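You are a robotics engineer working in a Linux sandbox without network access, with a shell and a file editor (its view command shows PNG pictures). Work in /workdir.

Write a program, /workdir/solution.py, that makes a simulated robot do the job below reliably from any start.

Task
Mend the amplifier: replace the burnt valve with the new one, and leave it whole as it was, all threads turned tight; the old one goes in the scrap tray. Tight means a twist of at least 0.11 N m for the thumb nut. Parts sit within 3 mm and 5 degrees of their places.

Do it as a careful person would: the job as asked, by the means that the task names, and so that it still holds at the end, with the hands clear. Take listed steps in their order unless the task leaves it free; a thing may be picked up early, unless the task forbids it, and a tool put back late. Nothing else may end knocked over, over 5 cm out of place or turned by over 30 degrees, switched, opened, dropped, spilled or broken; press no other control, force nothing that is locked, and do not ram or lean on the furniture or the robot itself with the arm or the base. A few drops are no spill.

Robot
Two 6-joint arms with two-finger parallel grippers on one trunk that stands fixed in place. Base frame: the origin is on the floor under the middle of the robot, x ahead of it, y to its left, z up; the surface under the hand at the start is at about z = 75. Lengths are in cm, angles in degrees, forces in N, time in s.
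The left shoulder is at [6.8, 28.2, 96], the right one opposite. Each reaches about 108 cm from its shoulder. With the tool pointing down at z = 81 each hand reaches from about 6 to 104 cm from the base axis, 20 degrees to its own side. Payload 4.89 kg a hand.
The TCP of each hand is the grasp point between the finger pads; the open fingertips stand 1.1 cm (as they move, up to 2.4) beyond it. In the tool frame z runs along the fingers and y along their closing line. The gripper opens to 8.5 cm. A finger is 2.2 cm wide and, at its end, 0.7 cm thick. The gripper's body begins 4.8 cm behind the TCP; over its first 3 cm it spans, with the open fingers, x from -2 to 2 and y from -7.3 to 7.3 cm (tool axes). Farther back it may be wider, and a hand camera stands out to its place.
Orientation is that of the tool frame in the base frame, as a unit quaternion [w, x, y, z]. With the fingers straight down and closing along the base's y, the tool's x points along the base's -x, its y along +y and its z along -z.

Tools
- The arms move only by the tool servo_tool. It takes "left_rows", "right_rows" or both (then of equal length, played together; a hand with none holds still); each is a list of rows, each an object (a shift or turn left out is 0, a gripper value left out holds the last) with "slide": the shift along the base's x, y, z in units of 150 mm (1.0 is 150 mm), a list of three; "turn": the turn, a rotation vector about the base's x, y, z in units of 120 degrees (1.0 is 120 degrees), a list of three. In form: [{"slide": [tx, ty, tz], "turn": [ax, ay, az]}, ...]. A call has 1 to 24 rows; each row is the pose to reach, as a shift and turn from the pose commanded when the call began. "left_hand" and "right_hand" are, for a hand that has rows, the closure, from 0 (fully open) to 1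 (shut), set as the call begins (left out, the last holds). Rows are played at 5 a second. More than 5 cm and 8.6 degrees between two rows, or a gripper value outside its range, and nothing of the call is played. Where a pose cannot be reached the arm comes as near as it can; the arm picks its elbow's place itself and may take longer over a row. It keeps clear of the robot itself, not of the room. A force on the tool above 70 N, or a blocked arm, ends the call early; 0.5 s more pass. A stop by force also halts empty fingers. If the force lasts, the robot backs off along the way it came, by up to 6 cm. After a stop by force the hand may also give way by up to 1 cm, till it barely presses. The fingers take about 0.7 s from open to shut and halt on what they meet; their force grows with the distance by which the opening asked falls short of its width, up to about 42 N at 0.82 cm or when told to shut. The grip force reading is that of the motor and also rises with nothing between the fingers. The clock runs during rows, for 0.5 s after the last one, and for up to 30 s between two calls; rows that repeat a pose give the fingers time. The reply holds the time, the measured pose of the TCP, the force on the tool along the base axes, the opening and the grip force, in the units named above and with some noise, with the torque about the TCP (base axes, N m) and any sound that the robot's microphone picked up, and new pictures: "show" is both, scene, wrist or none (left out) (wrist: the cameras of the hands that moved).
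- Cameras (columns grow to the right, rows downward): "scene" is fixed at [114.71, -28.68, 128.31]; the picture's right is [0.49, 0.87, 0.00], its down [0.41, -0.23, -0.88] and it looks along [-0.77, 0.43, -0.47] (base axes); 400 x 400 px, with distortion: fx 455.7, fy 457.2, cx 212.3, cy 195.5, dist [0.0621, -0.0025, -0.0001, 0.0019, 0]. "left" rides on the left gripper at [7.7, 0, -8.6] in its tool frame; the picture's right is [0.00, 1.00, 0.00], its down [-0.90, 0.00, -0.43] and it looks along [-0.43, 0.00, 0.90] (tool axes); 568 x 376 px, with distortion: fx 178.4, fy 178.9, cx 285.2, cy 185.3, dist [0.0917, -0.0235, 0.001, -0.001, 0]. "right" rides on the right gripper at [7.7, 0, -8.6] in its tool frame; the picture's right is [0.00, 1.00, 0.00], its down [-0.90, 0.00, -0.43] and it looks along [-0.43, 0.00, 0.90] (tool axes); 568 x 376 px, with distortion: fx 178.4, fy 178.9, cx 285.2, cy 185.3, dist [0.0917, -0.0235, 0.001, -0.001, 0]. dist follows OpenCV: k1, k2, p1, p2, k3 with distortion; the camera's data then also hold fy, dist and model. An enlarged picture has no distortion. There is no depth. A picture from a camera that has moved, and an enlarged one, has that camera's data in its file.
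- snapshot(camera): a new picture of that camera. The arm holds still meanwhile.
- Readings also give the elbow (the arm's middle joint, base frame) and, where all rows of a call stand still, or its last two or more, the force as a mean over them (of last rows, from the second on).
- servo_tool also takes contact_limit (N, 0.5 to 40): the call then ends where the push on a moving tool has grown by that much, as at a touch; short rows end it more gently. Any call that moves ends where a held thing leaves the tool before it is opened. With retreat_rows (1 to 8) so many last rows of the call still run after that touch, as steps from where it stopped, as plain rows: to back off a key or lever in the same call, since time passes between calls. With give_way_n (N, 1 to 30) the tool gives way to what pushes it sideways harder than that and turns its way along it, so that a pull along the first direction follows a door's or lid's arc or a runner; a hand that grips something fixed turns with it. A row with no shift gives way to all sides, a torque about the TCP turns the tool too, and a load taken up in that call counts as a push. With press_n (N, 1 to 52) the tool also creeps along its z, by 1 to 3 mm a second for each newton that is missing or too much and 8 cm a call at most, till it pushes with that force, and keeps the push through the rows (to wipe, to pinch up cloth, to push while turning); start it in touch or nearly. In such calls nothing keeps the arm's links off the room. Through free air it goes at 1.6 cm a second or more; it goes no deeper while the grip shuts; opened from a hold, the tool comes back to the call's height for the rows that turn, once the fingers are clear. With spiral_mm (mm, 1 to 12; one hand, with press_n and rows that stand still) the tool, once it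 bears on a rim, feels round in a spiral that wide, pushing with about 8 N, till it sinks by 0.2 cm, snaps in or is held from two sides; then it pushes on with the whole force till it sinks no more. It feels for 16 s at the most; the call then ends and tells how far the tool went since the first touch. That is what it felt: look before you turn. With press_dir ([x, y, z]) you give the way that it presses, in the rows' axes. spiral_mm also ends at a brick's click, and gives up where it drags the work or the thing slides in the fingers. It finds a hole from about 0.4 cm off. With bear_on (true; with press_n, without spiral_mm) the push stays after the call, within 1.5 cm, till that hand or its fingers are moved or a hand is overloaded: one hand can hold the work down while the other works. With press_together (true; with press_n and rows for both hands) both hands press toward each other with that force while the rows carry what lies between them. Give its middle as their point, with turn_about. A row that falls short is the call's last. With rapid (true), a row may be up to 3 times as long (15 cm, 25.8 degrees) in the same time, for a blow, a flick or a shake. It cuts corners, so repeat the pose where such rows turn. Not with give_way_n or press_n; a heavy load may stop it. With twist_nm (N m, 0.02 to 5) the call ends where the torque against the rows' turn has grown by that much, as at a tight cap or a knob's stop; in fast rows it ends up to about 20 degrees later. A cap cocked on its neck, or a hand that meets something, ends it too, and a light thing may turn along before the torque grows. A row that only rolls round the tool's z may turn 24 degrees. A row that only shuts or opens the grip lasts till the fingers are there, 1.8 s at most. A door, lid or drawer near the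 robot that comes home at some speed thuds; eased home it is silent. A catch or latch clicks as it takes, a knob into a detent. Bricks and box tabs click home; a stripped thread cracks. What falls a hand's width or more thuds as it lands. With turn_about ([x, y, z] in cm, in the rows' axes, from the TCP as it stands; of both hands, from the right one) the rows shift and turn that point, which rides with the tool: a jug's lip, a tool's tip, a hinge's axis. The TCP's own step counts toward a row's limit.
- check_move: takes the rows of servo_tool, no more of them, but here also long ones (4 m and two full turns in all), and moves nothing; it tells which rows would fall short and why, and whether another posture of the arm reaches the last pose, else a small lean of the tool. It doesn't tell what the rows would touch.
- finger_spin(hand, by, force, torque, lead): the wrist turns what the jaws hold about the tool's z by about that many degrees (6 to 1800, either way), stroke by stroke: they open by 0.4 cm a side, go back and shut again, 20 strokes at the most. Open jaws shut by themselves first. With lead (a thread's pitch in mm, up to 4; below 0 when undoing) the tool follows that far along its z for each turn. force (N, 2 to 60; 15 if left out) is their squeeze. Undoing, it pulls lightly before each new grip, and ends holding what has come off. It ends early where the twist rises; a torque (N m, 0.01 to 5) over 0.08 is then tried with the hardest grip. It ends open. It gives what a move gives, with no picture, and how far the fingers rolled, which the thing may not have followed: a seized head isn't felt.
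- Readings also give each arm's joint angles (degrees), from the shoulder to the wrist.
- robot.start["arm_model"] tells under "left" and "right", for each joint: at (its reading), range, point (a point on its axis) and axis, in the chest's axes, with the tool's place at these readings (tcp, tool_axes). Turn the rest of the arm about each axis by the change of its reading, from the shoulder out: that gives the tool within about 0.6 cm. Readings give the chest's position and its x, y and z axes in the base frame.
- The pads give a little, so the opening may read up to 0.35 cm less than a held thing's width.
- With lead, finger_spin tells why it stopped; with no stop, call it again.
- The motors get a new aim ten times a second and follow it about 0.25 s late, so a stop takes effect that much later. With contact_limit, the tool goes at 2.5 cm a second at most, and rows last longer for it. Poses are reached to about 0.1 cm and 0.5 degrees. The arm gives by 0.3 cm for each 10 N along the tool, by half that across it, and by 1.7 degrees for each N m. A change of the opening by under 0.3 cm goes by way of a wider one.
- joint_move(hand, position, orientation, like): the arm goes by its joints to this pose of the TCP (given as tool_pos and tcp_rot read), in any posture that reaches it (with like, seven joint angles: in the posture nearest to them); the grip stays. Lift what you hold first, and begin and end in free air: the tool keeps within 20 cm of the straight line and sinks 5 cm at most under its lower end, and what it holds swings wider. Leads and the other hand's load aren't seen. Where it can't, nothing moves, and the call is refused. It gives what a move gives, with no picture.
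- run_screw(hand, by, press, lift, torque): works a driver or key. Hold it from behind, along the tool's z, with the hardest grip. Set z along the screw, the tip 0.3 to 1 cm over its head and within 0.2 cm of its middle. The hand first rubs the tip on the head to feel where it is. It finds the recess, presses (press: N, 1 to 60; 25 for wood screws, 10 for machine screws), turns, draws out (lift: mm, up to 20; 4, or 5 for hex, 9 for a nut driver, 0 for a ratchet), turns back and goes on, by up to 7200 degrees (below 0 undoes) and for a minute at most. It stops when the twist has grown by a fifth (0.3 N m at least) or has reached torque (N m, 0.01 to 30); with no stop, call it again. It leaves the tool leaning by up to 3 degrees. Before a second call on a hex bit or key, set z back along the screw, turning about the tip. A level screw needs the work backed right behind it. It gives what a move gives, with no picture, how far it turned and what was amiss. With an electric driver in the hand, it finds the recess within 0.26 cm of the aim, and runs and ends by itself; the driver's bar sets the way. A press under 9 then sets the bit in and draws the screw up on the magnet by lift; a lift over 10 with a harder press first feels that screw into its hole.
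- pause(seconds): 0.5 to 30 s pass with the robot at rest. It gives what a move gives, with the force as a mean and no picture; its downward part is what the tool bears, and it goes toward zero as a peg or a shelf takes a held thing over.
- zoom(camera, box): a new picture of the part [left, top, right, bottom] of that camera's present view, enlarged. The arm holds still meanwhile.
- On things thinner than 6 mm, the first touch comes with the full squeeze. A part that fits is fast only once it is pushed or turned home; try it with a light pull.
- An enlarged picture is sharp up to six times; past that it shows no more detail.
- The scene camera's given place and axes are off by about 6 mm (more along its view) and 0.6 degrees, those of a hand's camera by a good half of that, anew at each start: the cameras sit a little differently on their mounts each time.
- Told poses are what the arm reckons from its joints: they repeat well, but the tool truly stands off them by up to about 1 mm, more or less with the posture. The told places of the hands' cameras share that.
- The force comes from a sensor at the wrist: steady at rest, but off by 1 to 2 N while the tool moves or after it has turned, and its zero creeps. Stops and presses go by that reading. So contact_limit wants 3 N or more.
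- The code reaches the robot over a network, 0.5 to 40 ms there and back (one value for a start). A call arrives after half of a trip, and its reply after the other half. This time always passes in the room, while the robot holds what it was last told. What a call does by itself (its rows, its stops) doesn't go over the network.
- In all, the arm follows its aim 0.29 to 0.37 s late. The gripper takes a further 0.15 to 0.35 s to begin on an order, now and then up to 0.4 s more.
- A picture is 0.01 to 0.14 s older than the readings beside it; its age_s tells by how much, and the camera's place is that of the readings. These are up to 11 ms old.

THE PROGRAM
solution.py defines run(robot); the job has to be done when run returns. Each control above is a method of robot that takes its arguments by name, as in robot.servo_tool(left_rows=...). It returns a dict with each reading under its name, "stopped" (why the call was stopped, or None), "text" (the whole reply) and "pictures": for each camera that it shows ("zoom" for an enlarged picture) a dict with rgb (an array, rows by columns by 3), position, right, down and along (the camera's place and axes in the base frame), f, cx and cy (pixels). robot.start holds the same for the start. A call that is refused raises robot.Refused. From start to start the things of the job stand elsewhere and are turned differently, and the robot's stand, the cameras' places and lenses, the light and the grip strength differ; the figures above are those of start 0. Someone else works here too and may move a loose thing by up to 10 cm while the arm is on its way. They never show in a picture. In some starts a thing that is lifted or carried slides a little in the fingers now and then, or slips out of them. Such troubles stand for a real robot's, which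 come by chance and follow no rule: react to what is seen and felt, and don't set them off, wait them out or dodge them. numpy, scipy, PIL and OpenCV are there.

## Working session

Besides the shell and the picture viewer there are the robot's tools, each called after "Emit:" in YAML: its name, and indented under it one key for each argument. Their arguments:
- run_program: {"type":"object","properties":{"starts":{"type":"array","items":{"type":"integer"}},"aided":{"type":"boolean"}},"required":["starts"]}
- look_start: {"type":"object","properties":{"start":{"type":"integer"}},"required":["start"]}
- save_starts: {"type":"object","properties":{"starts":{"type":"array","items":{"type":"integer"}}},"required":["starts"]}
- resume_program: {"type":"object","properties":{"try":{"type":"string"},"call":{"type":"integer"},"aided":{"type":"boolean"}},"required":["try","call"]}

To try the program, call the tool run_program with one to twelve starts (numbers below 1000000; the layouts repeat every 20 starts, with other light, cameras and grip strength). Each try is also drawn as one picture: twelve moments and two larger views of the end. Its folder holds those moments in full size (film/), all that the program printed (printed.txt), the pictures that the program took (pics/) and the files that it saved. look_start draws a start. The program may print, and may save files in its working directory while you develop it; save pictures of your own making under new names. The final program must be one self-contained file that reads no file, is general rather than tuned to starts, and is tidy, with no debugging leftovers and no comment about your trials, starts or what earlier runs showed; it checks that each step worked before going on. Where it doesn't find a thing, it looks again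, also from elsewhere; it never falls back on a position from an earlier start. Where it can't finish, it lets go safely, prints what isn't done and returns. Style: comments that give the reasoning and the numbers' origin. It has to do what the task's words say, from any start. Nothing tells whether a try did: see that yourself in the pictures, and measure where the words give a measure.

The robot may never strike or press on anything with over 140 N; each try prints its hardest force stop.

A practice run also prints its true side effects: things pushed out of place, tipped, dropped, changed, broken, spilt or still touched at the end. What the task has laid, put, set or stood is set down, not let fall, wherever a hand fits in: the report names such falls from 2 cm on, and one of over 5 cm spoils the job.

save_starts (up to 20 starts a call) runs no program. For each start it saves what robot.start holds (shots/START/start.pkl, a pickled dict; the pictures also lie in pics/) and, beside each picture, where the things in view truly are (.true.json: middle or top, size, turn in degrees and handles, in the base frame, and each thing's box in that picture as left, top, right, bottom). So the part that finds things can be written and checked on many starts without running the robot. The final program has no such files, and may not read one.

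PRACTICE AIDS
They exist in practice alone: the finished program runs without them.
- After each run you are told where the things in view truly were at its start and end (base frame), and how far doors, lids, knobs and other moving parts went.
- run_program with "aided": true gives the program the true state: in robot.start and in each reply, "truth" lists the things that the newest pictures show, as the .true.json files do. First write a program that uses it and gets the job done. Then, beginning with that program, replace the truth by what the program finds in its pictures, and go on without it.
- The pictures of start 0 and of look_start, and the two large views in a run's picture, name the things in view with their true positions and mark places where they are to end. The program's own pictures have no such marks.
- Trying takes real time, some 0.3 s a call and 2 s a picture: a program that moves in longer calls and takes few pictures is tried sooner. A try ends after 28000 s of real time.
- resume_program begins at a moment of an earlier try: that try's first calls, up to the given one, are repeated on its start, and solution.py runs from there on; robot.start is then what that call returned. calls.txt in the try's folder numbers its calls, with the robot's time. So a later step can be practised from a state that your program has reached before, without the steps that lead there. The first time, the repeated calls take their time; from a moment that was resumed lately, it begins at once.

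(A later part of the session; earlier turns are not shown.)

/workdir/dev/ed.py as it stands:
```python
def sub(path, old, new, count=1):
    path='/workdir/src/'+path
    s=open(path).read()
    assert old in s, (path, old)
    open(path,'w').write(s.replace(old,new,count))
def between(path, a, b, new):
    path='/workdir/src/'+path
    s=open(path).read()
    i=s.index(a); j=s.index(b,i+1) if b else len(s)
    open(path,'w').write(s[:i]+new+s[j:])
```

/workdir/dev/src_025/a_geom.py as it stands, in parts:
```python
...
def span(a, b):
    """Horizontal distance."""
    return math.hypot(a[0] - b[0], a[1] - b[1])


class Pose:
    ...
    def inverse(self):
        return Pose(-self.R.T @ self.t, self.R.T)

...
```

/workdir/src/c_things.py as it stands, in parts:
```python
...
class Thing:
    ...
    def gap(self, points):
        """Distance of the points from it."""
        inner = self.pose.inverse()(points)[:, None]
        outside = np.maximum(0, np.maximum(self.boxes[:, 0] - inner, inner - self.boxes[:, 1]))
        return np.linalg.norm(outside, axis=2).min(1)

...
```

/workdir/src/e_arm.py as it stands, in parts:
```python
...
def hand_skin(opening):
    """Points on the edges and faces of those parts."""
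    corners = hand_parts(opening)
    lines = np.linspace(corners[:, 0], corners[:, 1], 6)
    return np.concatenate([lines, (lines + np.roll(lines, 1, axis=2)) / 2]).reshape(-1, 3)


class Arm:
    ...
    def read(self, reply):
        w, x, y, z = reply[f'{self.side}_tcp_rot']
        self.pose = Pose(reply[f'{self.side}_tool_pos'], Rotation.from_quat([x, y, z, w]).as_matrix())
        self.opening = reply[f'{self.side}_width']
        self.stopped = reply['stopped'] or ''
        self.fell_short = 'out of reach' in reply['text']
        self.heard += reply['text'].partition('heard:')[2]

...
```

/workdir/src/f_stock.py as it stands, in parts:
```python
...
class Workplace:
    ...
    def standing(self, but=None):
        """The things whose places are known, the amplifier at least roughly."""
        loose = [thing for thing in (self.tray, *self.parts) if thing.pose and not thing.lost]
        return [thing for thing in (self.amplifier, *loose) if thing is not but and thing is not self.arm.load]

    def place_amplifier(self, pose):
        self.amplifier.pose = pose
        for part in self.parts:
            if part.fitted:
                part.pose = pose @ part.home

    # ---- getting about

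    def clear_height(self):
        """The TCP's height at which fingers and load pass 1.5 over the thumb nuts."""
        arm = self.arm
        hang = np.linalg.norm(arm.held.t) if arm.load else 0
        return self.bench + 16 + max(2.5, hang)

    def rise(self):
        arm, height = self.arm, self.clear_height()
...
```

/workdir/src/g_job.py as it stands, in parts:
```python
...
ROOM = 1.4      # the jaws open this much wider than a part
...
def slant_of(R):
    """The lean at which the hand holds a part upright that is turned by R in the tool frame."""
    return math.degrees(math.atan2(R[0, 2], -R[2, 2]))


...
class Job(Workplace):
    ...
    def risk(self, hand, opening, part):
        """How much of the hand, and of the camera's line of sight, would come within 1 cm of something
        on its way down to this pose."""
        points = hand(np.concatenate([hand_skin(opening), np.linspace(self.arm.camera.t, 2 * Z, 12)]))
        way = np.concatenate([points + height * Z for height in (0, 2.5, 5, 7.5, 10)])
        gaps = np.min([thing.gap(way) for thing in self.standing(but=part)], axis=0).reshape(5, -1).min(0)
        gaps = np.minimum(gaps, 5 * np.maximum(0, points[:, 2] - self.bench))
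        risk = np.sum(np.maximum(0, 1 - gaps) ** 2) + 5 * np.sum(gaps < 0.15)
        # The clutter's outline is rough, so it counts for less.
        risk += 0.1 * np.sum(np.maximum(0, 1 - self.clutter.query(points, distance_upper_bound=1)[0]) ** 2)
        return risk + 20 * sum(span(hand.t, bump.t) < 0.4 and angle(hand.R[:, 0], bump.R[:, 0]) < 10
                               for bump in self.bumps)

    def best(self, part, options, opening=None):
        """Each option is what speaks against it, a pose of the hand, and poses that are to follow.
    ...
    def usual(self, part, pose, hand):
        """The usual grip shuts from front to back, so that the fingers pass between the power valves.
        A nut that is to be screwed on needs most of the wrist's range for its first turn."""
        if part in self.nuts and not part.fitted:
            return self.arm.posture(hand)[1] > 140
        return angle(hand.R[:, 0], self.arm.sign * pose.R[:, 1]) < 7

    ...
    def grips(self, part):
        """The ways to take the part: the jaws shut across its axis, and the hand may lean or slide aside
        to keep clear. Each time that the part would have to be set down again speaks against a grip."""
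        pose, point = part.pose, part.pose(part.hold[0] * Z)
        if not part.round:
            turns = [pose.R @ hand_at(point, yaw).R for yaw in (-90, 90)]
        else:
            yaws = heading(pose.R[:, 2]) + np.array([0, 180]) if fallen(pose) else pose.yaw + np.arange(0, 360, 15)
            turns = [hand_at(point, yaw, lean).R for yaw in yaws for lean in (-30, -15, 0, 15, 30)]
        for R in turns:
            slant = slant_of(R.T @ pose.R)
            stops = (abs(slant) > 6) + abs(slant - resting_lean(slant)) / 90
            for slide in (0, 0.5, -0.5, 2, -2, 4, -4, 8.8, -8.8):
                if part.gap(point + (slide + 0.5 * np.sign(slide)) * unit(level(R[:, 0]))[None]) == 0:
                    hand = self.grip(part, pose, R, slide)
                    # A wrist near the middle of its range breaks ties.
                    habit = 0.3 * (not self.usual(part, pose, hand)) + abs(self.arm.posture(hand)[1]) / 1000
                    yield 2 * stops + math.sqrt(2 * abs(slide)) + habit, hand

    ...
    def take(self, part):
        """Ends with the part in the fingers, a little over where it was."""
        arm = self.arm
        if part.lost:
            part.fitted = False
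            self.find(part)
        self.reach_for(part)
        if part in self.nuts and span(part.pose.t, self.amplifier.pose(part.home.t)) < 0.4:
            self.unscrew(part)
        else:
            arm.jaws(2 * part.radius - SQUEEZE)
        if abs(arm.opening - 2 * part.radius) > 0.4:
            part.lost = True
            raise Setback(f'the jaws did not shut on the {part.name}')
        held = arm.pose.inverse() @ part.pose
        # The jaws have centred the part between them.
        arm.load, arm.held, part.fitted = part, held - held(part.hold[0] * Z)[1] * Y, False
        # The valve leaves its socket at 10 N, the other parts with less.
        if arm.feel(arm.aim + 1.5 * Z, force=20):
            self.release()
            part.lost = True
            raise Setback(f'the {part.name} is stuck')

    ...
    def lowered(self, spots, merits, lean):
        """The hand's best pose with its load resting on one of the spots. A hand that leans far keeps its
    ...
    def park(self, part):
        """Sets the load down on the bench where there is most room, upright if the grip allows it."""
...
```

```bash
cd /workdir && cat dev/trace.py dev/x4.py dev/x7.py dev/x6.py; cat dev/fake.py dev/t33.py
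```

```text
# ---- development only
import pickle, time as _time
class Logged:
    def __init__(self, robot):
        self._r, self.start, self.Refused = robot, robot.start, robot.Refused
        self._f = open('log.pkl', 'wb'); self.n = -1; self.clock = 0; self.truth = {}
        self._put('start', {}, robot.start)
    def _put(self, name, kw, r):
        self.n += 1; self.clock = r.get('clock', self.clock)
        if r.get('truth'): self.truth = r['truth']
        d = dict(r)
        d['pictures'] = {c: {**p, 'rgb': cv2.imencode('.png', p['rgb'])[1]} for c, p in r.get('pictures', {}).items()}
        pickle.dump((name, '/'.join(_stack[-2:]), kw, d), self._f); self._f.flush()
        heard = [l for l in r['text'].split('\n') if 'heard' in l]
        if r['stopped'] or heard or name == 'finger_spin':
            s = 'right' if 'right_rows' in kw or kw.get('hand') == 'right' else 'left'
            _note(f"! {name} {(r['stopped'] or '')[:70]} {heard} pos {r[s + '_tool_pos']} F {r[s + '_wrist_force']} T {r[s + '_ft_torque'][2]} w {r[s + '_width']}")
    def __getattr__(self, name):
        fn = getattr(self._r, name)
        def call(**kw):
            r = fn(**kw); self._put(name, kw, r); return r
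        return call
_stack = []; _R = []; _ev = []
def _note(s): print(f"{_R[0].n:4d} {_R[0].clock:6.1f} " + ' ' * len(_stack) + s, file=_ev[0], flush=True)
def _show(x):
    if isinstance(x, Pose): return f"[{x.t[0]:.2f} {x.t[1]:.2f} {x.t[2]:.2f} y{x.yaw:.1f} t{x.tilt:.1f}]"
    if isinstance(x, Thing): return x.name
    if isinstance(x, (float, np.floating)): return f"{x:.2f}"
    if isinstance(x, np.ndarray) and x.size < 7: return str(np.round(x, 2))
    if isinstance(x, (bool, int, str, np.bool_)): return str(x)
    if isinstance(x, tuple): return ' '.join(map(_show, x))
    return ''
_TRUE = {'guard': 'valve guard', 'can': 'screening can', 'left nut': 'thumb nut', 'right nut': 'thumb nut'}
def _err(th, pose):
    ts = [t for t in _R[0].truth if t['name'] == _TRUE.get(th.name, th.name) and 'centre' in t]
    if not ts or pose is None: return ''
    mid = pose((2.85 if 'valve' in th.name else 6.95 if th.name == 'amplifier' else th.height / 2) * Z + (3 * X if th.name == 'amplifier' else 0))
    t = min(ts, key=lambda t: np.linalg.norm(mid - t['centre']))
    return f" ERR {th.name} {np.round(mid - t['centre'], 2)} tilt {pose.tilt:.1f}/{t.get('tilt')}"
def _wrap(owner, name):
    fn = getattr(owner, name)
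    def wrapped(self, *a, **k):
        th = next((x for x in a if isinstance(x, Thing)), None)
        _note(f"{name} {_show(a)}"); _stack.append(name + (':' + th.name if th else ''))
        try: out = fn(self, *a, **k)
        except Exception as e:
            _stack.pop(); _note(f"{name} RAISED {e}"); raise
        _stack.pop()
        if name == 'check_hold': _note(f"= held {_show(self.arm.held)} slant {self.slant():.1f}" + _err(self.arm.load, self.arm.pose @ self.arm.held))
        elif name in ('glance', 'inspect'): _note(f"= {_show(out)} {_show(th.pose)}" + _err(th, th.pose))
        elif _show(out): _note(f"= {_show(out)}")
        return out
    setattr(owner, name, wrapped)
for _n in 'calibrate find inspect glance sight survey retire carry'.split(): _wrap(Workplace, _n)
for _n in 'best take check_hold park discard seat confirm unscrew start_thread screw_on withdraw set_down tighten line_up'.split():
    if hasattr(Job, _n): _wrap(Job, _n)
_fit, _scan, _run = fit, scan, run
def fit(*a, **k):
    out = _fit(*a, **k)
    if not _stack or not _stack[-1].startswith('calibrate'): _note(f"fit {_show(out)}")
    return out
def scan(*a, **k):
    t = _time.process_time(); out = _scan(*a, **k); _note(f"scan {_time.process_time() - t:.1f}s {_show(tuple(out))}"); return out
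def run(robot):
    _ev.append(open('events.txt', 'w')); _R.append(Logged(robot))
    (experiment if 'experiment' in globals() else _run)(_R[0])


# state at the start of each step, for resumed tries
def _pp(p): return p and (p.t, p.R)
def _up(p): return p and Pose(*p)
def _dump(job):
    things = {t.name: (_pp(t.pose), t.fitted, t.lost) for t in (job.amplifier, job.tray, *job.parts)}
    arms = [(_pp(a.mount), a.load and a.load.name, _pp(a.held), _pp(a.aim), _pp(a.pose), a.opening) for a in job.arms]
    return dict(things=things, arms=arms, arm=job.arm and job.arms.index(job.arm), bench=job.bench,
                clutter=job.clutter and np.array(job.clutter.data), n=_R[0].n, centre=job.centre,
                first=[(cv2.imencode('.png', v.rgb)[1], v.f, v.centre, _pp(v.told), _pp(v.camera), cv2.imencode('.png', v.open)[1]) for v in job.first_views or []] if _count[0] == 1 else None)
def restore(run, step):
    """The job as it stood before that step of that run."""
    s = pickle.load(open(f'/workdir/runs/{run}/state_{step}.pkl', 'rb'))
    robot = _R[0]; now = robot.start
    start = pickle.load(open(f'/workdir/runs/{run}/log.pkl', 'rb'))[3]
    for p in start['pictures'].values(): p['rgb'] = cv2.imdecode(p['rgb'], -1)
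    robot.start = start; job = Job(robot)
    names = {t.name: t for t in (job.amplifier, job.tray, *job.parts)}
    for k, (p, f, l) in s['things'].items(): names[k].pose, names[k].fitted, names[k].lost = _up(p), f, l
    for a, (m, load, held, aim, pose, op) in zip(job.arms, s['arms']):
        a.mount, a.load, a.held, a.aim, a.pose, a.opening = _up(m), load and names[load], _up(held), _up(aim), _up(pose), op
    job.arm, job.bench, job.clutter = job.arms[s['arm']], s['bench'], cKDTree(s['clutter'])
    job.centre, job.first_views = s['centre'], []
    for rgb, f, c, told, cam, op in pickle.load(open(f'/workdir/runs/{run}/state_1.pkl', 'rb'))['first']:
        v = View(dict(rgb=cv2.imdecode(rgb, -1), f=f, cx=c[0], cy=c[1], position=told[0], right=told[1][:, 0], down=told[1][:, 1], along=told[1][:, 2]))
        v.camera, v.open = _up(cam), cv2.imdecode(op, -1); job.first_views.append(v)
    _count[0] = step
    return job
_persist, _count = Job.persist, [0]
def _new_persist(self, step, *a):
    if self.arm: pickle.dump(_dump(self), open(f'state_{_count[0]}.pkl', 'wb'))
    _note(f'STEP {_count[0]}'); _count[0] += 1
    return _persist(self, step, *a)
Job.persist = _new_persist


# drops parts on purpose, to practise the recoveries
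CHANCE = {'burnt valve': .7, 'new valve': .7, 'can': .45, 'guard': .15, 'left nut': .2, 'right nut': .2}
def experiment(robot):
    import os, zlib
    rng = np.random.default_rng(zlib.crc32(robot.start['pictures']['scene']['rgb'].tobytes()) + SEED)
    if int(os.getcwd().split('start')[-1]) < 100: CHANCE.update(dict.fromkeys(CHANCE, 0))
    state = {'left': None, 'seen': set()}
    play, take, persist = Arm.play, Job.take, Job.persist
    def new_persist(self, step, *a):
        th = next((x for x in a if isinstance(x, Thing)), None)
        state['left'] = rng.uniform(2, 36) if th and rng.random() < CHANCE[th.name] else None
        return persist(self, step, *a)
    def new_play(self, rows, opening=None, **o):
        if self.load and state['left'] is not None and 'turn_about' not in o:
            far = np.linalg.norm(np.array(rows)[:, :3], axis=1)
            if far[-1] > state['left']:
                k = int(np.argmax(far > state['left'])); state['left'] = None
                play(self, rows[:k + 1], opening, **o)
                _note(f'DROP {self.load.name} from {_show(self.pose @ self.held)}')
                w = 2 * self.load.radius
                play(self, [np.zeros(6)], w + 1)
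                return play(self, [np.zeros(6)], w - 0.8)
            state['left'] -= far[-1]
        return play(self, rows, opening, **o)
    Arm.play, Job.persist = new_play, new_persist
    roll, jaws = Arm.roll, Arm.jaws
    def yaw(self, what):
        if _stack and _stack[-1].startswith('tighten'):
            pose = self.pose; self.look(pose(2 * Z), 3); self.pose = pose
            ts = [t for t in robot.truth if t['name'] == 'thumb nut']
            if ts: _note(f"YAW {what} {min(ts, key=lambda t: span(t['centre'], pose.t))['yaw']}")
    def new_roll(self, degrees, *a, **o):
        yaw(self, f'before {degrees}'); roll(self, degrees, *a, **o)
        if degrees == -10: yaw(self, 'after')
    Arm.roll = new_roll
    _run(robot)
SEED = 0


# drops each part several times on purpose, to practise the recoveries
def experiment(robot):
    import os, zlib, traceback
    number = int(os.getcwd().split('start')[-1])
    rng = np.random.default_rng(number)
    state = {'left': None}
    play = Arm.play
    def new_play(self, rows, opening=None, **o):
        if self.load and state['left'] is not None and not o:
            rows = np.array(rows); far = np.linalg.norm(rows[:, :3], axis=1)
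            if far[-1] > state['left']:
                k = int(np.argmax(far > state['left'])); state['left'] = None
                play(self, rows[:k + 1], 0)
                _note(f'DROP {self.load.name} from {_show(self.pose @ self.held)} uv {np.round(job.amplifier.pose.inverse()((self.pose @ self.held).t), 1)}')
                w = 2 * self.load.radius
                rest = rows[k:k + 3] - rows[k]
                play(self, rest[1:] if len(rest) > 1 and rest[-1][2] > -0.1 else [np.zeros(6)], w + 1)
                return play(self, [np.zeros(6)], w - 0.8)
            state['left'] -= far[-1]
        return play(self, rows, opening, **o)
    Arm.play = new_play
    job = Job(robot)
    def over(part):
        job.fetch(part); hand = job.hand_home(part); job.carry(hand)
    def gym(part, times):
        for k in range(times):
            try:
                job.persist(over, part)
                state['left'] = rng.uniform(0, rng.choice([12, 25, 50]))
                job.persist(job.clear_away, part)
                _note(f'GYM {part.name} ' + ('ok' if state['left'] is None else 'no drop') + f' setbacks {job.setbacks}')
                state['left'] = None
            except Failure as e:
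                _note(f'GYM {part.name} FAILED {e}'); state['left'] = None
                job.withdraw()
                if job.arm.load: job.arm.feel(job.arm.aim.at_height(75)); job.release()
                part.lost = True
                return
    kind = number % 4
    job.persist(job.take_stock)
    for nut in job.nuts:
        job.persist(job.clear_away, nut)
        if kind == 0: gym(nut, 6)
    if kind == 0: return
    job.persist(job.clear_away, job.guard)
    if kind == 1:
        gym(job.guard, 8)
        return
    job.persist(job.clear_away, job.can)
    if kind == 2: gym(job.can, 6)
    job.persist(job.discard, job.burnt)
    gym(job.valve, 3 if kind == 2 else 8)


def tru(robot, job, name):
    a = job.arm; p = a.pose; a.look(p(5 * Z), 6); a.pose = p
    return {t['name']: (t['centre'], t.get('tilt')) for t in robot.truth if t['name'] in name}
def experiment(robot):
    job = restore('022_start38', 7); arm = job.arm; can = job.can
    amp = job.amplifier.pose
    job.fetch(can)
    hand = amp @ can.home @ arm.held.inverse()
    _note(f'hand {_show(hand)} amp {_show(amp)}')
    job.travel(hand)
    job.check_hold()
    hand = amp @ can.home @ arm.held.inverse()
    for off in ((0, 0), (0.12, 0), (0, 0.15), (-0.15, -0.1), (0.2, -0.15)):
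        off = level(off)
        hit = arm.feel(hand + off + 1.3 * Z)
        _note(f'OFF {off} hit {hit} {_show(arm.pose)} ' + str(tru(robot, job, ('screening can', 'new valve'))))
        r = robot.servo_tool(left_rows=[{}] * 2, press_n=8, spiral_mm=3); arm.read(r); arm.aim = arm.pose
        _note(f'SPIRAL {r["text"][:400]!r}')
        _note(f'now {_show(arm.pose)} high {arm.pose.t[2] - hand.t[2]:.2f} ' + str(tru(robot, job, ('screening can', 'new valve'))))
        arm.feel(arm.aim + 1.5 * Z, force=20)
        job.rise(); job.travel(hand); job.check_hold()
        hand = amp @ can.home @ arm.held.inverse()
# a robot that moves as told and shows the logged pictures in their order
from rv import *
import time
class Fake:
    Refused=type('Refused',(Exception,),{})
    def __init__(s,L,first=0):
        s.L=L; s.start=dict(L[0][3]); s.start['pictures']={c:pic(L[0][3],c) for c in L[0][3]['pictures']}
        s.z=[i for i,(n,t,k,d) in enumerate(L) if n=='zoom' and i>=first]
        s.state={k:v for k,v in s.start.items() if k!='pictures'}; s.path=[]; s.n=0
    def zoom(s,camera,box):
        s.i=s.z.pop(0); return {'pictures':{'zoom':pic(s.L[s.i][3])}}
    def put(s,side,p):
        q=Rotation.from_matrix(p.R).as_quat(); s.state[side+'_tool_pos']=p.t.tolist(); s.state[side+'_tcp_rot']=[q[3],*q[:3]]
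    def servo_tool(s,**k):
        s.n+=1
        for side in('left','right'):
            if side+'_rows' in k:
                p0=tool(s.state,side); last=np.zeros(6)
                assert 1<=len(k[side+'_rows'])<=24
                for r in k[side+'_rows']:
                    q=np.r_[np.array(r['slide'])*15,np.array(r['turn'])*120]; p=p0.nudged(q); s.path.append(p)
                    assert np.linalg.norm((q-last)[:3])<5 and np.linalg.norm((q-last)[3:])<24; last=q
                s.put(side,p)
                if side+'_hand' in k: s.state[side+'_width']=8.5*(1-k[side+'_hand'])
        return {**s.state,'stopped':None,'text':''}
# plans of park, discard and seat, played on the fake robot
from fake import *
ims=[]
for run in sys.argv[1:]:
    L=load(run); r=Fake(L); J=Job(r); J.take_stock(); A=J.arm
    A.feel=lambda goal,force=4,pace=.5: (A.move(goal),False)[1]
    paths=[]; h0=J.relief()
    def grab(part):
        hand=J.best(part,J.grips(part)); J.travel(hand,2*part.radius); A.move(hand)
        A.load,A.held,part.fitted=part,A.pose.inverse()@part.pose,False; A.move(A.aim+1.5*Z)
        return A.posture(hand)[1]
    def go(part,hand,w0):
        k=len(r.path); t=time.process_time(); n=r.n; J.carry(hand); t=time.process_time()-t
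        P=np.array([(p@A.held).t for p in r.path[k:]]); paths.append(P)
        d=np.r_[0,np.linalg.norm(np.diff(P[:,:2],axis=0),axis=1)]
        ws=[A.posture(p)[1] for p in r.path[k:]]
        print(f'  {part.name:12s} {t:.1f}s calls {r.n-n} len {d.sum():.0f} mean h {(d*(P[:,2]-75)).sum()/d.sum():.1f} wrist {w0:.0f}->{A.posture(hand)[1]:.0f} [{min(ws):.0f} {max(ws):.0f}] spare {min(A.posture(p)[0] for p in r.path[k:]):.1f} at',np.round(J.amplifier.pose.inverse()(hand.t),0))
        A.move(hand); J.release(); J.rise()
    print(run)
    for part in (*J.nuts,J.guard,J.can):
        w=grab(part); J.set_down=lambda hand: None; got=[]
        c=J.carry; J.carry=lambda hand: got.append(hand); J.park(part); J.carry=c; go(part,got[0],w)
    w=grab(J.burnt); go(J.burnt,J.lowered(J.tray.pose(0.4*Z),min((J.slant() - 45) % 180 - 45, STEEPEST - 3)),w)
    for part in (J.valve,J.can,J.guard,*J.nuts):
        pre=J.hand_home(part); w=grab(part); hand=J.hand_home(part); 
        if angle(pre.R[:,0],hand.R[:,0])>3: print('   sighted at other turn',angle(pre.R[:,0],hand.R[:,0]))
        go(part,hand,w); part.fitted=True
    h=np.roll(h0,130,axis=1)[70:210,60:280]
    im=np.ascontiguousarray(cv2.applyColorMap(np.uint8(np.clip(h*8,0,255)),cv2.COLORMAP_BONE)[...,::-1])
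    im=cv2.resize(im,None,fx=3,fy=3,interpolation=cv2.INTER_NEAREST)
    for P in paths:
        uv=np.c_[(P[:,1]*2+70)*3,(P[:,0]*2-70)*3].astype(int)
        for a,b,z in zip(uv,uv[1:],P[:,2]):
            c=cv2.applyColorMap(np.uint8([[np.clip((z-75)*16,0,255)]]),cv2.COLORMAP_TURBO)[0,0,::-1].tolist(); cv2.line(im,tuple(a.tolist()),tuple(b.tolist()),c,2)
    ims.append(im[::-1,::-1])
cv2.imwrite('/workdir/view/m.png',np.vstack([np.hstack(ims[i:i+2]) for i in range(0,len(ims),2)])[...,::-1])
```

```bash
cd /workdir && cat >> src/a_geom.py <<'EOF'

def fallen(pose):
    """Neither upright nor on its head."""
    return 10 < pose.tilt < 170

EOF
tail -12 src/a_geom.py; ./mk.sh; cat dev/rv.py | head -40
cd dev && python - <<'EOF'
s=open('t33.py').read()
s=s.replace("J.lowered(J.tray.pose(0.4*Z),min(","J.lowered([J.tray.pose(0.4*Z)],[0],min(")
s=s.replace("""        hand=J.best(part,J.grips(part)); J.travel""","""        t=time.process_time(); hand=J.best(part,J.grips(part)); t=time.process_time()-t
        print(f'    grip {t:.2f}s slant {slant_of(hand.R.T@part.pose.R):.0f} usual {J.usual(part,part.pose,hand)} risk {J.risk(hand,2*part.radius+ROOM,part):.2f} held',np.round((hand.inverse()@part.pose).t,2))
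        J.travel""")
s=s.replace("J.carry=lambda hand: got.append(hand); J.park(part); J.carry=c;","J.carry=lambda hand: got.append(hand); t=time.process_time(); J.park(part); print(f'    park {time.process_time()-t:.2f}s'); J.carry=c;")
open('t33.py','w').write(s)
EOF
time python t33.py 022_start21 022_start26 022_start37 022_start24
```

```text
        return heading(self.R[:, 0])

    @property
    def tilt(self):
        return angle(self.R[:, 2], Z)



def fallen(pose):
    """Neither upright nor on its head."""
    return 10 < pose.tilt < 170

1520 solution.py
from vis import *
class Rb: pass
r0=Rb(); r0.start=pickle.load(open("/workdir/shots/0/start.pkl","rb"))
def setup(run):
    L=load(run); r=Rb(); r.start=pickle.load(open('/workdir/shots/0/start.pkl','rb')); W=Job(r); A=W.arm=W.arms[0]
    return L,W,A
def views_of(L,A,idx,mount):
    out=[]
    for i in idx:
        d=L[i][3]; last=next(L[j][3] for j in range(i,-1,-1) if 'left_width' in L[j][3])
        A.read(last); v=View(pic(d),mount)
        for part in hand_parts(A.opening)[:-2]: v.hide(A.pose(part.reshape(-1,3)))
        out.append(v)
    return out
def zooms(L,tag): return [i for i,(n,t,k,d) in enumerate(L) if n=='zoom' and t.split('/')[-1]==tag and k['camera']=='left']
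def tr(L,name,i=None):
    for n,_,k,d in (L if i is None else L[i::-1]):
        for t in d.get('truth',[]):
            if t['name']==name: return t
def mount_of(L,A):
    c=np.array(tr(L,'valve guard')['centre'])
    m,g=fit_mount(views_of(L,A,zooms(L,"calibrate")[:5],None),Job(r0).guard,Pose(c-.7*Z)); return m,g,0
022_start21
    grip 0.72s slant 30 usual False risk 2.48 held [-0.6  -0.    2.89]
    park 0.07s
  left nut     0.2s calls 6 len 23 mean h 9.6 wrist 19->6 [6 19] spare 11.0 at [ 6. 29.  3.]
    grip 0.72s slant 30 usual False risk 2.48 held [-0.6  -0.    2.89]
    park 0.07s
  right nut    0.1s calls 6 len 52 mean h 8.8 wrist 7->-19 [-19 10] spare 2.0 at [-3. 32.  3.]
    grip 0.00s slant 0 usual True risk 0.10 held [ 0.  -0.   2.4]
    park 0.06s
  guard        0.4s calls 6 len 20 mean h 8.1 wrist -72->-59 [-72 -59] spare 20.2 at [ -8. -13.   2.]
    grip 0.74s slant 0 usual True risk 6.22 held [-0. -0.  7.]
    park 0.05s
  can          0.3s calls 5 len 57 mean h 2.7 wrist -72->-105 [-109 -70] spare 20.1 at [ 4. 38.  7.]
    grip 0.11s slant 0 usual True risk 0.45 held [-0.   -0.    5.35]
  burnt valve  0.2s calls 6 len 39 mean h 5.4 wrist -72->-154 [-159 -69] spare 21.0 at [  2. -20.   4.]
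    grip 0.07s slant -0 usual True risk 0.00 held [0.   0.   5.35]
  new valve    0.2s calls 5 len 31 mean h 2.6 wrist -89->-72 [-88 -70] spare 22.1 at [ 0.  0. 10.]
    grip 0.06s slant -0 usual True risk 0.00 held [ 0. -0.  7.]
  can          0.3s calls 4 len 56 mean h 2.7 wrist -105->-72 [-109 -70] spare 20.1 at [-0. -0. 11.]
    grip 0.00s slant 0 usual True risk 0.00 held [-0.   0.   2.4]
  guard        0.4s calls 3 len 15 mean h 10.7 wrist -59->-72 [-72 -60] spare 20.2 at [ 0. -0. 14.]
    grip 0.07s slant -0 usual True risk 0.00 held [0.  0.  2.6]
  left nut     0.2s calls 5 len 24 mean h 9.7 wrist 143->146 [135 150] spare 23.8 at [-0.  8. 16.]
    grip 0.07s slant 0 usual True risk 0.00 held [0.  0.  2.6]
  right nut    0.2s calls 6 len 48 mean h 8.3 wrist 153->160 [128 162] spare 15.8 at [-0. -9. 16.]
022_start26
    grip 0.73s slant 30 usual False risk 2.48 held [-0.6   0.    2.89]
    park 0.07s
  left nut     0.1s calls 4 len 14 mean h 10.8 wrist 12->5 [5 12] spare 4.5 at [-4. 20.  3.]
    grip 0.70s slant -30 usual False risk 2.52 held [0.6  0.   2.89]
    park 0.06s
  right nut    0.2s calls 6 len 49 mean h 7.3 wrist 32->1 [1 35] spare 22.7 at [ 0. 27.  3.]
    grip 0.00s slant -0 usual True risk 0.10 held [0.  0.  2.4]
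    park 0.03s
  guard        0.3s calls 6 len 64 mean h 5.1 wrist -81->-113 [-117 -80] spare 13.3 at [ 7. 43.  2.]
    grip 0.73s slant -0 usual True risk 6.22 held [ 0. -0.  7.]
    park 0.05s
  can          0.2s calls 6 len 44 mean h 4.3 wrist -81->-111 [-111 -80] spare 15.4 at [-5. 35.  7.]
    grip 0.11s slant -0 usual True risk 0.48 held [ 0.   -0.    5.35]
  burnt valve  0.2s calls 6 len 29 mean h 5.5 wrist -81->-103 [-125 -80] spare 13.9 at [ -3. -20.   4.]
    grip 0.07s slant 0 usual False risk 0.00 held [-0.   -0.    5.35]
  new valve    0.2s calls 6 len 24 mean h 8.9 wrist -0->-81 [-89 5] spare 9.8 at [-0. -0. 10.]
    grip 0.07s slant -0 usual True risk 0.00 held [ 0. -0.  7.]
  can          0.2s calls 5 len 42 mean h 4.5 wrist -111->-81 [-110 -80] spare 15.4 at [-0. -0. 11.]
    grip 0.00s slant 0 usual True risk 0.00 held [-0.   0.   2.4]
  guard        0.4s calls 5 len 54 mean h 5.5 wrist -113->-81 [-116 -81] spare 14.7 at [ 0. -0. 14.]
    grip 0.07s slant 0 usual True risk 0.00 held [-0.  -0.   2.6]
  left nut     0.1s calls 3 len 13 mean h 15.4 wrist 142->167 [142 167] spare 17.7 at [-0.  9. 16.]
    grip 0.08s slant 0 usual True risk 0.00 held [-0.  -0.   2.6]
  right nut    0.2s calls 6 len 47 mean h 6.9 wrist 151->150 [127 157] spare 12.4 at [ 0. -8. 16.]
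022_start37
    grip 0.74s slant 30 usual False risk 2.48 held [-0.6   0.    2.89]
    park 0.07s
  left nut     0.2s calls 4 len 14 mean h 10.9 wrist 20->11 [11 20] spare 16.4 at [-4. 20.  3.]
    grip 0.73s slant 30 usual False risk 2.48 held [-0.6   0.    2.89]
    park 0.06s
  right nut    0.2s calls 6 len 42 mean h 9.7 wrist 8->-16 [-16 8] spare 6.1 at [ 0. 27.  3.]
    grip 0.00s slant 0 usual True risk 0.10 held [-0.  -0.   2.4]
    park 0.03s
  guard        0.4s calls 6 len 54 mean h 5.7 wrist -70->-111 [-113 -70] spare 24.4 at [ 5. 43.  2.]
    grip 0.74s slant -0 usual True risk 6.22 held [ 0. -0.  7.]
    park 0.05s
  can          0.3s calls 6 len 46 mean h 4.3 wrist -70->-108 [-108 -67] spare 24.2 at [-5. 36.  7.]
    grip 0.11s slant -0 usual True risk 0.47 held [ 0.   -0.    5.35]
  burnt valve  0.2s calls 7 len 31 mean h 6.4 wrist -70->-152 [-158 -68] spare 24.3 at [  2. -20.   4.]
    grip 0.07s slant 0 usual True risk 0.00 held [-0.    0.    5.35]
  new valve    0.2s calls 4 len 14 mean h 4.6 wrist -57->-70 [-70 -59] spare 26.3 at [ 0. -0. 10.]
    grip 0.07s slant -0 usual True risk 0.00 held [ 0. -0.  7.]
  can          0.2s calls 4 len 46 mean h 4.7 wrist -108->-70 [-108 -67] spare 24.2 at [-0. -0. 11.]
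    grip 0.00s slant -0 usual True risk 0.00 held [0.  0.  2.4]
  guard        0.4s calls 5 len 59 mean h 4.8 wrist -111->-70 [-114 -67] spare 24.4 at [ 0. -0. 14.]
    grip 0.07s slant 0 usual True risk 0.00 held [-0.  -0.   2.6]
  left nut     0.2s calls 3 len 13 mean h 15.5 wrist 151->147 [136 151] spare 28.1 at [ 0.  9. 16.]
    grip 0.07s slant 0 usual True risk 0.00 held [-0.  -0.   2.6]
  right nut    0.2s calls 6 len 46 mean h 7.3 wrist 143->162 [134 165] spare 19.7 at [ 0. -8. 16.]
022_start24
    grip 0.71s slant 30 usual False risk 2.48 held [-0.6   0.    2.89]
    park 0.06s
  left nut     0.2s calls 4 len 14 mean h 11.4 wrist 16->7 [7 16] spare 17.7 at [-4. 20.  3.]
    grip 0.72s slant 30 usual False risk 2.48 held [-0.6   0.    2.89]
    park 0.06s
  right nut    0.2s calls 6 len 63 mean h 9.5 wrist 6->-23 [-25 8] spare 8.7 at [ 8. 33.  3.]
    grip 0.00s slant -0 usual True risk 0.10 held [0.  0.  2.4]
    park 0.03s
  guard        0.4s calls 6 len 49 mean h 5.8 wrist -74->-118 [-118 -72] spare 26.7 at [-6. 40.  2.]
    grip 0.78s slant -0 usual True risk 6.22 held [ 0. -0.  7.]
    park 0.31s
  can          0.3s calls 5 len 55 mean h 4.3 wrist -74->-116 [-116 -72] spare 26.6 at [ 4. 42.  7.]
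    grip 0.11s slant -0 usual True risk 0.47 held [ 0.   -0.    5.35]
  burnt valve  0.2s calls 6 len 27 mean h 5.4 wrist -74->-154 [-163 -72] spare 28.8 at [ -2. -17.   4.]
    grip 0.07s slant -0 usual True risk 0.00 held [0.   0.   5.35]
  new valve    0.2s calls 7 len 38 mean h 2.8 wrist -96->-74 [-96 -72] spare 28.8 at [ 0.  0. 10.]
    grip 0.06s slant -0 usual True risk 0.00 held [ 0. -0.  7.]
  can          0.3s calls 4 len 53 mean h 4.6 wrist -116->-74 [-116 -72] spare 26.6 at [-0.  0. 11.]
    grip 0.00s slant -0 usual True risk 0.03 held [0.  0.  2.4]
  guard        0.4s calls 6 len 49 mean h 5.8 wrist -118->-74 [-118 -72] spare 26.7 at [ 0.  0. 14.]
    grip 0.07s slant 0 usual True risk 0.00 held [-0.  -0.   2.6]
  left nut     0.2s calls 3 len 13 mean h 15.4 wrist 145->143 [130 145] spare 29.9 at [ 0.  9. 16.]
    grip 0.07s slant 0 usual True risk 0.00 held [-0.  -0.   2.6]
  right nut    0.2s calls 6 len 56 mean h 7.2 wrist 149->158 [115 158] spare 22.5 at [ 0. -8. 16.]
real	1m2.458s
user	0m59.740s
sys	0m2.310s
```

```bash
cd /workdir && PYTHONPATH=dev:$PYTHONPATH python - <<'EOF'
from ed import *
f='src/g_job.py'
between(f,'''        """How much of the hand, and of the camera's line''','''        # The clutter's outline is rough''','''        """How much of the hand, and of the camera's line of sight, would touch something on its way down
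        to this pose, or come within 1 cm of it. Downward 0.2 cm is room enough, since that way is felt."""
        points = hand(np.concatenate([hand_skin(opening), np.linspace(self.arm.camera.t, 2 * Z, 12)]))
        way = np.concatenate([points + height * Z for height in (0, 0.8, 3, 5.5, 8, 10.5)])
        gaps = [way[:, 2] - self.bench, *(thing.gap(way) for thing in self.standing(but=part))]
        gaps = np.clip(np.min(gaps, axis=0), 0, 1).reshape(6, -1)
        risk = 5 * np.sum(gaps.min(0) < 0.05) + np.sum((1 - gaps[1:].min(0)) ** 2)
''')
sub(f,'''        pose, point = part.pose, part.pose(part.hold[0] * Z)
        if not part.round:''','''        pose, point = part.pose, part.pose(part.hold[0] * Z)
        leans, slides = ([0], [0]) if self.at_home(part) else (range(-30, 31, 15), (0, 0.5, -0.5, 2, -2, 4, -4, 8.8, -8.8))
        if not part.round:''')
sub(f,"for lean in (-30, -15, 0, 15, 30)]","for lean in leans]")
sub(f,"for slide in (0, 0.5, -0.5, 2, -2, 4, -4, 8.8, -8.8):","for slide in slides:")
sub(f,"if part in self.nuts and span(part.pose.t, self.amplifier.pose(part.home.t)) < 0.4:","if part in self.nuts and self.at_home(part):")
sub('src/f_stock.py','''    # ---- getting about
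''','''    def at_home(self, part):
        """Whether the part stands at its home or is caught just over it."""
        return span(part.pose.t, self.amplifier.pose(part.home.t)) < 0.4 and not fallen(part.pose)

    # ---- getting about
''')
sub('src/a_geom.py','\n\n\n\ndef fallen','\n\n\ndef fallen')
EOF
sed -n 20,40p src/g_job.py; ./mk.sh; cd dev; python t33.py 022_start21 022_start26 022_start37 022_start24 | head -64
```

```text
    return next(lean for lean in slant + np.array([0, -90, 90, -180, 180]) if -35 < lean < STEEPEST + 3)


class Job(Workplace):
    def __init__(self, robot):
        super().__init__(robot)
        self.bumps = []          # poses at which the hand met something unforeseen
        self.setbacks = 0        # in the present step

    def risk(self, hand, opening, part):
        """How much of the hand, and of the camera's line of sight, would come within 1 cm of something
        on its way down to this pose."""
        points = hand(np.concatenate([hand_skin(opening), np.linspace(self.arm.camera.t, 2 * Z, 12)]))
        way = np.concatenate([points + height * Z for height in (0, 2.5, 5, 7.5, 10)])
        gaps = np.min([thing.gap(way) for thing in self.standing(but=part)], axis=0).reshape(5, -1).min(0)
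        gaps = np.minimum(gaps, 5 * np.maximum(0, points[:, 2] - self.bench))
        risk = np.sum(np.maximum(0, 1 - gaps) ** 2) + 5 * np.sum(gaps < 0.15)
        # The clutter's outline is rough, so it counts for less.
        risk += 0.1 * np.sum(np.maximum(0, 1 - self.clutter.query(points, distance_upper_bound=1)[0]) ** 2)
        return risk + 20 * sum(span(hand.t, bump.t) < 0.4 and angle(hand.R[:, 0], bump.R[:, 0]) < 10
                               for bump in self.bumps)
1520 solution.py
022_start21
    grip 0.73s slant 30 usual False risk 2.48 held [-0.6  -0.    2.89]
    park 0.07s
  left nut     0.2s calls 6 len 23 mean h 9.6 wrist 19->6 [6 19] spare 11.0 at [ 6. 29.  3.]
    grip 0.74s slant 30 usual False risk 2.48 held [-0.6  -0.    2.89]
    park 0.06s
  right nut    0.1s calls 6 len 52 mean h 8.8 wrist 7->-19 [-19 10] spare 2.0 at [-3. 32.  3.]
    grip 0.00s slant 0 usual True risk 0.10 held [ 0.  -0.   2.4]
    park 0.06s
  guard        0.4s calls 6 len 20 mean h 8.1 wrist -72->-59 [-72 -59] spare 20.2 at [ -8. -13.   2.]
    grip 0.74s slant 0 usual True risk 6.22 held [-0. -0.  7.]
    park 0.06s
  can          0.2s calls 5 len 57 mean h 2.7 wrist -72->-105 [-109 -70] spare 20.1 at [ 4. 38.  7.]
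    grip 0.11s slant 0 usual True risk 0.45 held [-0.   -0.    5.35]
  burnt valve  0.2s calls 6 len 39 mean h 5.4 wrist -72->-154 [-159 -69] spare 21.0 at [  2. -20.   4.]
    grip 0.06s slant -0 usual True risk 0.00 held [0.   0.   5.35]
  new valve    0.2s calls 5 len 31 mean h 2.6 wrist -89->-72 [-88 -70] spare 22.1 at [ 0.  0. 10.]
    grip 0.07s slant -0 usual True risk 0.00 held [ 0. -0.  7.]
  can          0.3s calls 4 len 56 mean h 2.7 wrist -105->-72 [-109 -70] spare 20.1 at [-0. -0. 11.]
    grip 0.00s slant 0 usual True risk 0.00 held [-0.   0.   2.4]
  guard        0.4s calls 3 len 15 mean h 10.7 wrist -59->-72 [-72 -60] spare 20.2 at [ 0. -0. 14.]
    grip 0.08s slant -0 usual True risk 0.00 held [0.  0.  2.6]
  left nut     0.2s calls 5 len 24 mean h 9.7 wrist 143->146 [135 150] spare 23.8 at [-0.  8. 16.]
    grip 0.08s slant 0 usual True risk 0.00 held [0.  0.  2.6]
  right nut    0.2s calls 6 len 48 mean h 8.3 wrist 153->160 [128 162] spare 15.8 at [-0. -9. 16.]
022_start26
    grip 0.75s slant 30 usual False risk 2.48 held [-0.6   0.    2.89]
    park 0.07s
  left nut     0.1s calls 4 len 14 mean h 10.8 wrist 12->5 [5 12] spare 4.5 at [-4. 20.  3.]
    grip 0.72s slant -30 usual False risk 2.52 held [0.6  0.   2.89]
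    park 0.07s
  right nut    0.2s calls 6 len 49 mean h 7.3 wrist 32->1 [1 35] spare 22.7 at [ 0. 27.  3.]
    grip 0.00s slant -0 usual True risk 0.10 held [0.  0.  2.4]
    park 0.03s
  guard        0.4s calls 6 len 64 mean h 5.1 wrist -81->-113 [-117 -80] spare 13.3 at [ 7. 43.  2.]
    grip 0.75s slant -0 usual True risk 6.22 held [ 0. -0.  7.]
    park 0.05s
  can          0.3s calls 6 len 44 mean h 4.3 wrist -81->-111 [-111 -80] spare 15.4 at [-5. 35.  7.]
    grip 0.11s slant -0 usual True risk 0.48 held [ 0.   -0.    5.35]
  burnt valve  0.2s calls 6 len 29 mean h 5.5 wrist -81->-103 [-125 -80] spare 13.9 at [ -3. -20.   4.]
    grip 0.07s slant 0 usual False risk 0.00 held [-0.   -0.    5.35]
  new valve    0.2s calls 6 len 24 mean h 8.9 wrist -0->-81 [-89 5] spare 9.8 at [-0. -0. 10.]
    grip 0.06s slant -0 usual True risk 0.00 held [ 0. -0.  7.]
  can          0.2s calls 5 len 42 mean h 4.5 wrist -111->-81 [-110 -80] spare 15.4 at [-0. -0. 11.]
    grip 0.00s slant 0 usual True risk 0.00 held [-0.   0.   2.4]
  guard        0.3s calls 5 len 54 mean h 5.5 wrist -113->-81 [-116 -81] spare 14.7 at [ 0. -0. 14.]
    grip 0.07s slant 0 usual True risk 0.00 held [-0.  -0.   2.6]
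  left nut     0.1s calls 3 len 13 mean h 15.4 wrist 142->167 [142 167] spare 17.7 at [-0.  9. 16.]
    grip 0.07s slant 0 usual True risk 0.00 held [-0.  -0.   2.6]
  right nut    0.2s calls 6 len 47 mean h 6.9 wrist 151->150 [127 157] spare 12.4 at [ 0. -8. 16.]
022_start37
    grip 0.74s slant 30 usual False risk 2.48 held [-0.6   0.    2.89]
    park 0.07s
  left nut     0.2s calls 4 len 14 mean h 10.9 wrist 20->11 [11 20] spare 16.4 at [-4. 20.  3.]
    grip 0.75s slant 30 usual False risk 2.48 held [-0.6   0.    2.89]
    park 0.07s
  right nut    0.1s calls 6 len 42 mean h 9.7 wrist 8->-16 [-16 8] spare 6.1 at [ 0. 27.  3.]
    grip 0.00s slant 0 usual True risk 0.10 held [-0.  -0.   2.4]
    park 0.03s
  guard        0.4s calls 6 len 54 mean h 5.7 wrist -70->-111 [-113 -70] spare 24.4 at [ 5. 43.  2.]
    grip 0.73s slant -0 usual True risk 6.22 held [ 0. -0.  7.]
    park 0.05s
  can          0.3s calls 6 len 46 mean h 4.3 wrist -70->-108 [-108 -67] spare 24.2 at [-5. 36.  7.]
    grip 0.11s slant -0 usual True risk 0.47 held [ 0.   -0.    5.35]Traceback (most recent call last):
  File "<stdin>", line 3, in <module>
  File "/workdir/dev/ed.py", line 8, in between
    s=open(path).read()
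      ~~~~^^^^^^
FileNotFoundError: [Errno 2] No such file or directory: '/workdir/src/src/g_job.py'
```

```bash
cd /workdir && cat dev/ed.py && grep -c at_home src/*.py; PYTHONPATH=dev:$PYTHONPATH python - <<'EOF'
from ed import *
f='g_job.py'
between(f,'''        """How much of the hand, and of the camera's line''','''        # The clutter's outline is rough''','''        """How much of the hand, and of the camera's line of sight, would touch something on its way down
        to this pose, or come within 1 cm of it. Downward 0.2 cm is room enough, since that way is felt."""
        points = hand(np.concatenate([hand_skin(opening), np.linspace(self.arm.camera.t, 2 * Z, 12)]))
        way = np.concatenate([points + height * Z for height in (0, 0.8, 3, 5.5, 8, 10.5)])
        gaps = [way[:, 2] - self.bench, *(thing.gap(way) for thing in self.standing(but=part))]
        gaps = np.clip(np.min(gaps, axis=0), 0, 1).reshape(6, -1)
        risk = 5 * np.sum(gaps.min(0) < 0.05) + np.sum((1 - gaps[1:].min(0)) ** 2)
''')
sub(f,'''        pose, point = part.pose, part.pose(part.hold[0] * Z)
        if not part.round:''','''        pose, point = part.pose, part.pose(part.hold[0] * Z)
        leans, slides = ([0], [0]) if self.at_home(part) else (range(-30, 31, 15), (0, 0.5, -0.5, 2, -2, 4, -4, 8.8, -8.8))
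        if not part.round:''')
sub(f,"for lean in (-30, -15, 0, 15, 30)]","for lean in leans]")
sub(f,"for slide in (0, 0.5, -0.5, 2, -2, 4, -4, 8.8, -8.8):","for slide in slides:")
sub(f,"if part in self.nuts and span(part.pose.t, self.amplifier.pose(part.home.t)) < 0.4:","if part in self.nuts and self.at_home(part):")
sub('f_stock.py','''    # ---- getting about
''','''    def at_home(self, part):
        """Whether the part stands at its home or is caught just over it."""
        return span(part.pose.t, self.amplifier.pose(part.home.t)) < 0.4 and not fallen(part.pose)

    # ---- getting about
''')
sub('a_geom.py','\n\n\n\ndef fallen','\n\n\ndef fallen')
EOF
sed -n 28,42p src/g_job.py; ./mk.sh && cd dev && python t33.py 022_start21 022_start26 022_start37 022_start24 | grep -v park | head -42
```

```text
def sub(path, old, new, count=1):
    path='/workdir/src/'+path
    s=open(path).read()
    assert old in s, (path, old)
    open(path,'w').write(s.replace(old,new,count))
def between(path, a, b, new):
    path='/workdir/src/'+path
    s=open(path).read()
    i=s.index(a); j=s.index(b,i+1) if b else len(s)
    open(path,'w').write(s[:i]+new+s[j:])
src/a_geom.py:0
src/b_shapes.py:0
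src/c_things.py:0
src/d_vision.py:0
src/e_arm.py:0
src/f_stock.py:0
src/g_job.py:0

    def risk(self, hand, opening, part):
        """How much of the hand, and of the camera's line of sight, would touch something on its way down
        to this pose, or come within 1 cm of it. Downward 0.2 cm is room enough, since that way is felt."""
        points = hand(np.concatenate([hand_skin(opening), np.linspace(self.arm.camera.t, 2 * Z, 12)]))
        way = np.concatenate([points + height * Z for height in (0, 0.8, 3, 5.5, 8, 10.5)])
        gaps = [way[:, 2] - self.bench, *(thing.gap(way) for thing in self.standing(but=part))]
        gaps = np.clip(np.min(gaps, axis=0), 0, 1).reshape(6, -1)
        risk = 5 * np.sum(gaps.min(0) < 0.05) + np.sum((1 - gaps[1:].min(0)) ** 2)
        # The clutter's outline is rough, so it counts for less.
        risk += 0.1 * np.sum(np.maximum(0, 1 - self.clutter.query(points, distance_upper_bound=1)[0]) ** 2)
        return risk + 20 * sum(span(hand.t, bump.t) < 0.4 and angle(hand.R[:, 0], bump.R[:, 0]) < 10
                               for bump in self.bumps)

    def best(self, part, options, opening=None):
1524 solution.py
022_start21
    grip 0.06s slant 0 usual True risk 5.25 held [-0.  -0.   2.6]
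  left nut     0.2s calls 6 len 23 mean h 8.6 wrist -79->-97 [-97 -79] spare 23.8 at [ 5. 29.  3.]
    grip 0.05s slant 0 usual True risk 5.25 held [-0.  -0.   2.6]
  right nut    0.2s calls 5 len 52 mean h 3.9 wrist -65->-102 [-102 -62] spare 15.8 at [-4. 32.  3.]
    grip 0.00s slant 0 usual True risk 0.00 held [ 0.  -0.   2.4]
  guard        0.4s calls 6 len 20 mean h 8.1 wrist -72->-59 [-72 -59] spare 20.2 at [ -8. -13.   2.]
    grip 0.05s slant 0 usual True risk 5.40 held [-0. -0.  7.]
  can          0.3s calls 5 len 57 mean h 2.7 wrist -72->-105 [-109 -70] spare 20.1 at [ 4. 38.  7.]
    grip 0.01s slant 0 usual True risk 0.12 held [-0.   -0.    5.35]
  burnt valve  0.2s calls 6 len 37 mean h 5.4 wrist -72->-87 [-114 -69] spare 7.8 at [  2. -22.   4.]
    grip 0.07s slant -0 usual True risk 0.00 held [0.   0.   5.35]
  new valve    0.2s calls 5 len 31 mean h 2.6 wrist -89->-72 [-88 -70] spare 22.1 at [ 0.  0. 10.]
    grip 0.07s slant 0 usual True risk 0.00 held [ 0. -0.  7.]
  can          0.3s calls 4 len 56 mean h 2.7 wrist -105->-72 [-109 -70] spare 20.1 at [-0.  0. 11.]
    grip 0.01s slant -0 usual True risk 0.00 held [0.  0.  2.4]
  guard        0.4s calls 3 len 15 mean h 10.7 wrist -59->-72 [-72 -60] spare 20.2 at [ 0.  0. 14.]
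    grip 0.08s slant 0 usual True risk 0.00 held [-0.   0.   2.6]
   sighted at other turn 15.000000000000709
  left nut     0.2s calls 4 len 24 mean h 9.7 wrist 143->161 [143 161] spare 23.8 at [-0.  9. 16.]
    grip 0.07s slant 0 usual True risk 0.00 held [-0.   0.   2.6]
   sighted at other turn 15.00000000000088
  right nut    0.2s calls 6 len 48 mean h 8.3 wrist 153->160 [128 162] spare 15.8 at [-0. -8. 16.]
022_start26
    grip 0.06s slant -0 usual True risk 5.25 held [ 0.  -0.   2.6]
  left nut     0.2s calls 4 len 14 mean h 9.7 wrist -88->-98 [-98 -88] spare 17.7 at [-5. 20.  3.]
    grip 0.06s slant -0 usual True risk 5.25 held [ 0.  -0.   2.6]
  right nut    0.2s calls 5 len 49 mean h 5.2 wrist -75->-104 [-104 -73] spare 12.4 at [-1. 27.  3.]
    grip 0.00s slant -0 usual True risk 0.00 held [0.  0.  2.4]
  guard        0.4s calls 6 len 61 mean h 4.6 wrist -81->-114 [-117 -80] spare 14.7 at [ 5. 43.  2.]
    grip 0.06s slant -0 usual True risk 5.40 held [ 0. -0.  7.]
  can          0.3s calls 6 len 46 mean h 4.2 wrist -81->-113 [-113 -80] spare 15.4 at [-5. 36.  7.]
    grip 0.01s slant -0 usual True risk 0.13 held [ 0.   -0.    5.35]
  burnt valve  0.2s calls 6 len 29 mean h 5.5 wrist -81->-103 [-125 -80] spare 13.9 at [ -3. -20.   4.]
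    grip 0.07s slant 0 usual False risk 0.00 held [-0.   -0.    5.35]
  new valve    0.2s calls 6 len 24 mean h 8.9 wrist -0->-81 [-89 5] spare 9.8 at [-0. -0. 10.]
    grip 0.06s slant 0 usual True risk 0.00 held [ 0. -0.  7.]
  can          0.3s calls 4 len 46 mean h 4.6 wrist -113->-81 [-113 -80] spare 15.4 at [-0.  0. 11.]
    grip 0.01s slant -0 usual True risk 0.00 held [0.  0.  2.4]
  guard        0.4s calls 5 len 59 mean h 4.7 wrist -114->-81 [-117 -80] spare 15.5 at [ 0.  0. 14.]
    grip 0.08s slant 0 usual True risk 0.00 held [-0.   0.   2.6]
  left nut     0.2s calls 2 len 13 mean h 15.4 wrist 142->152 [142 152] spare 17.7 at [-0.  9. 16.]
```

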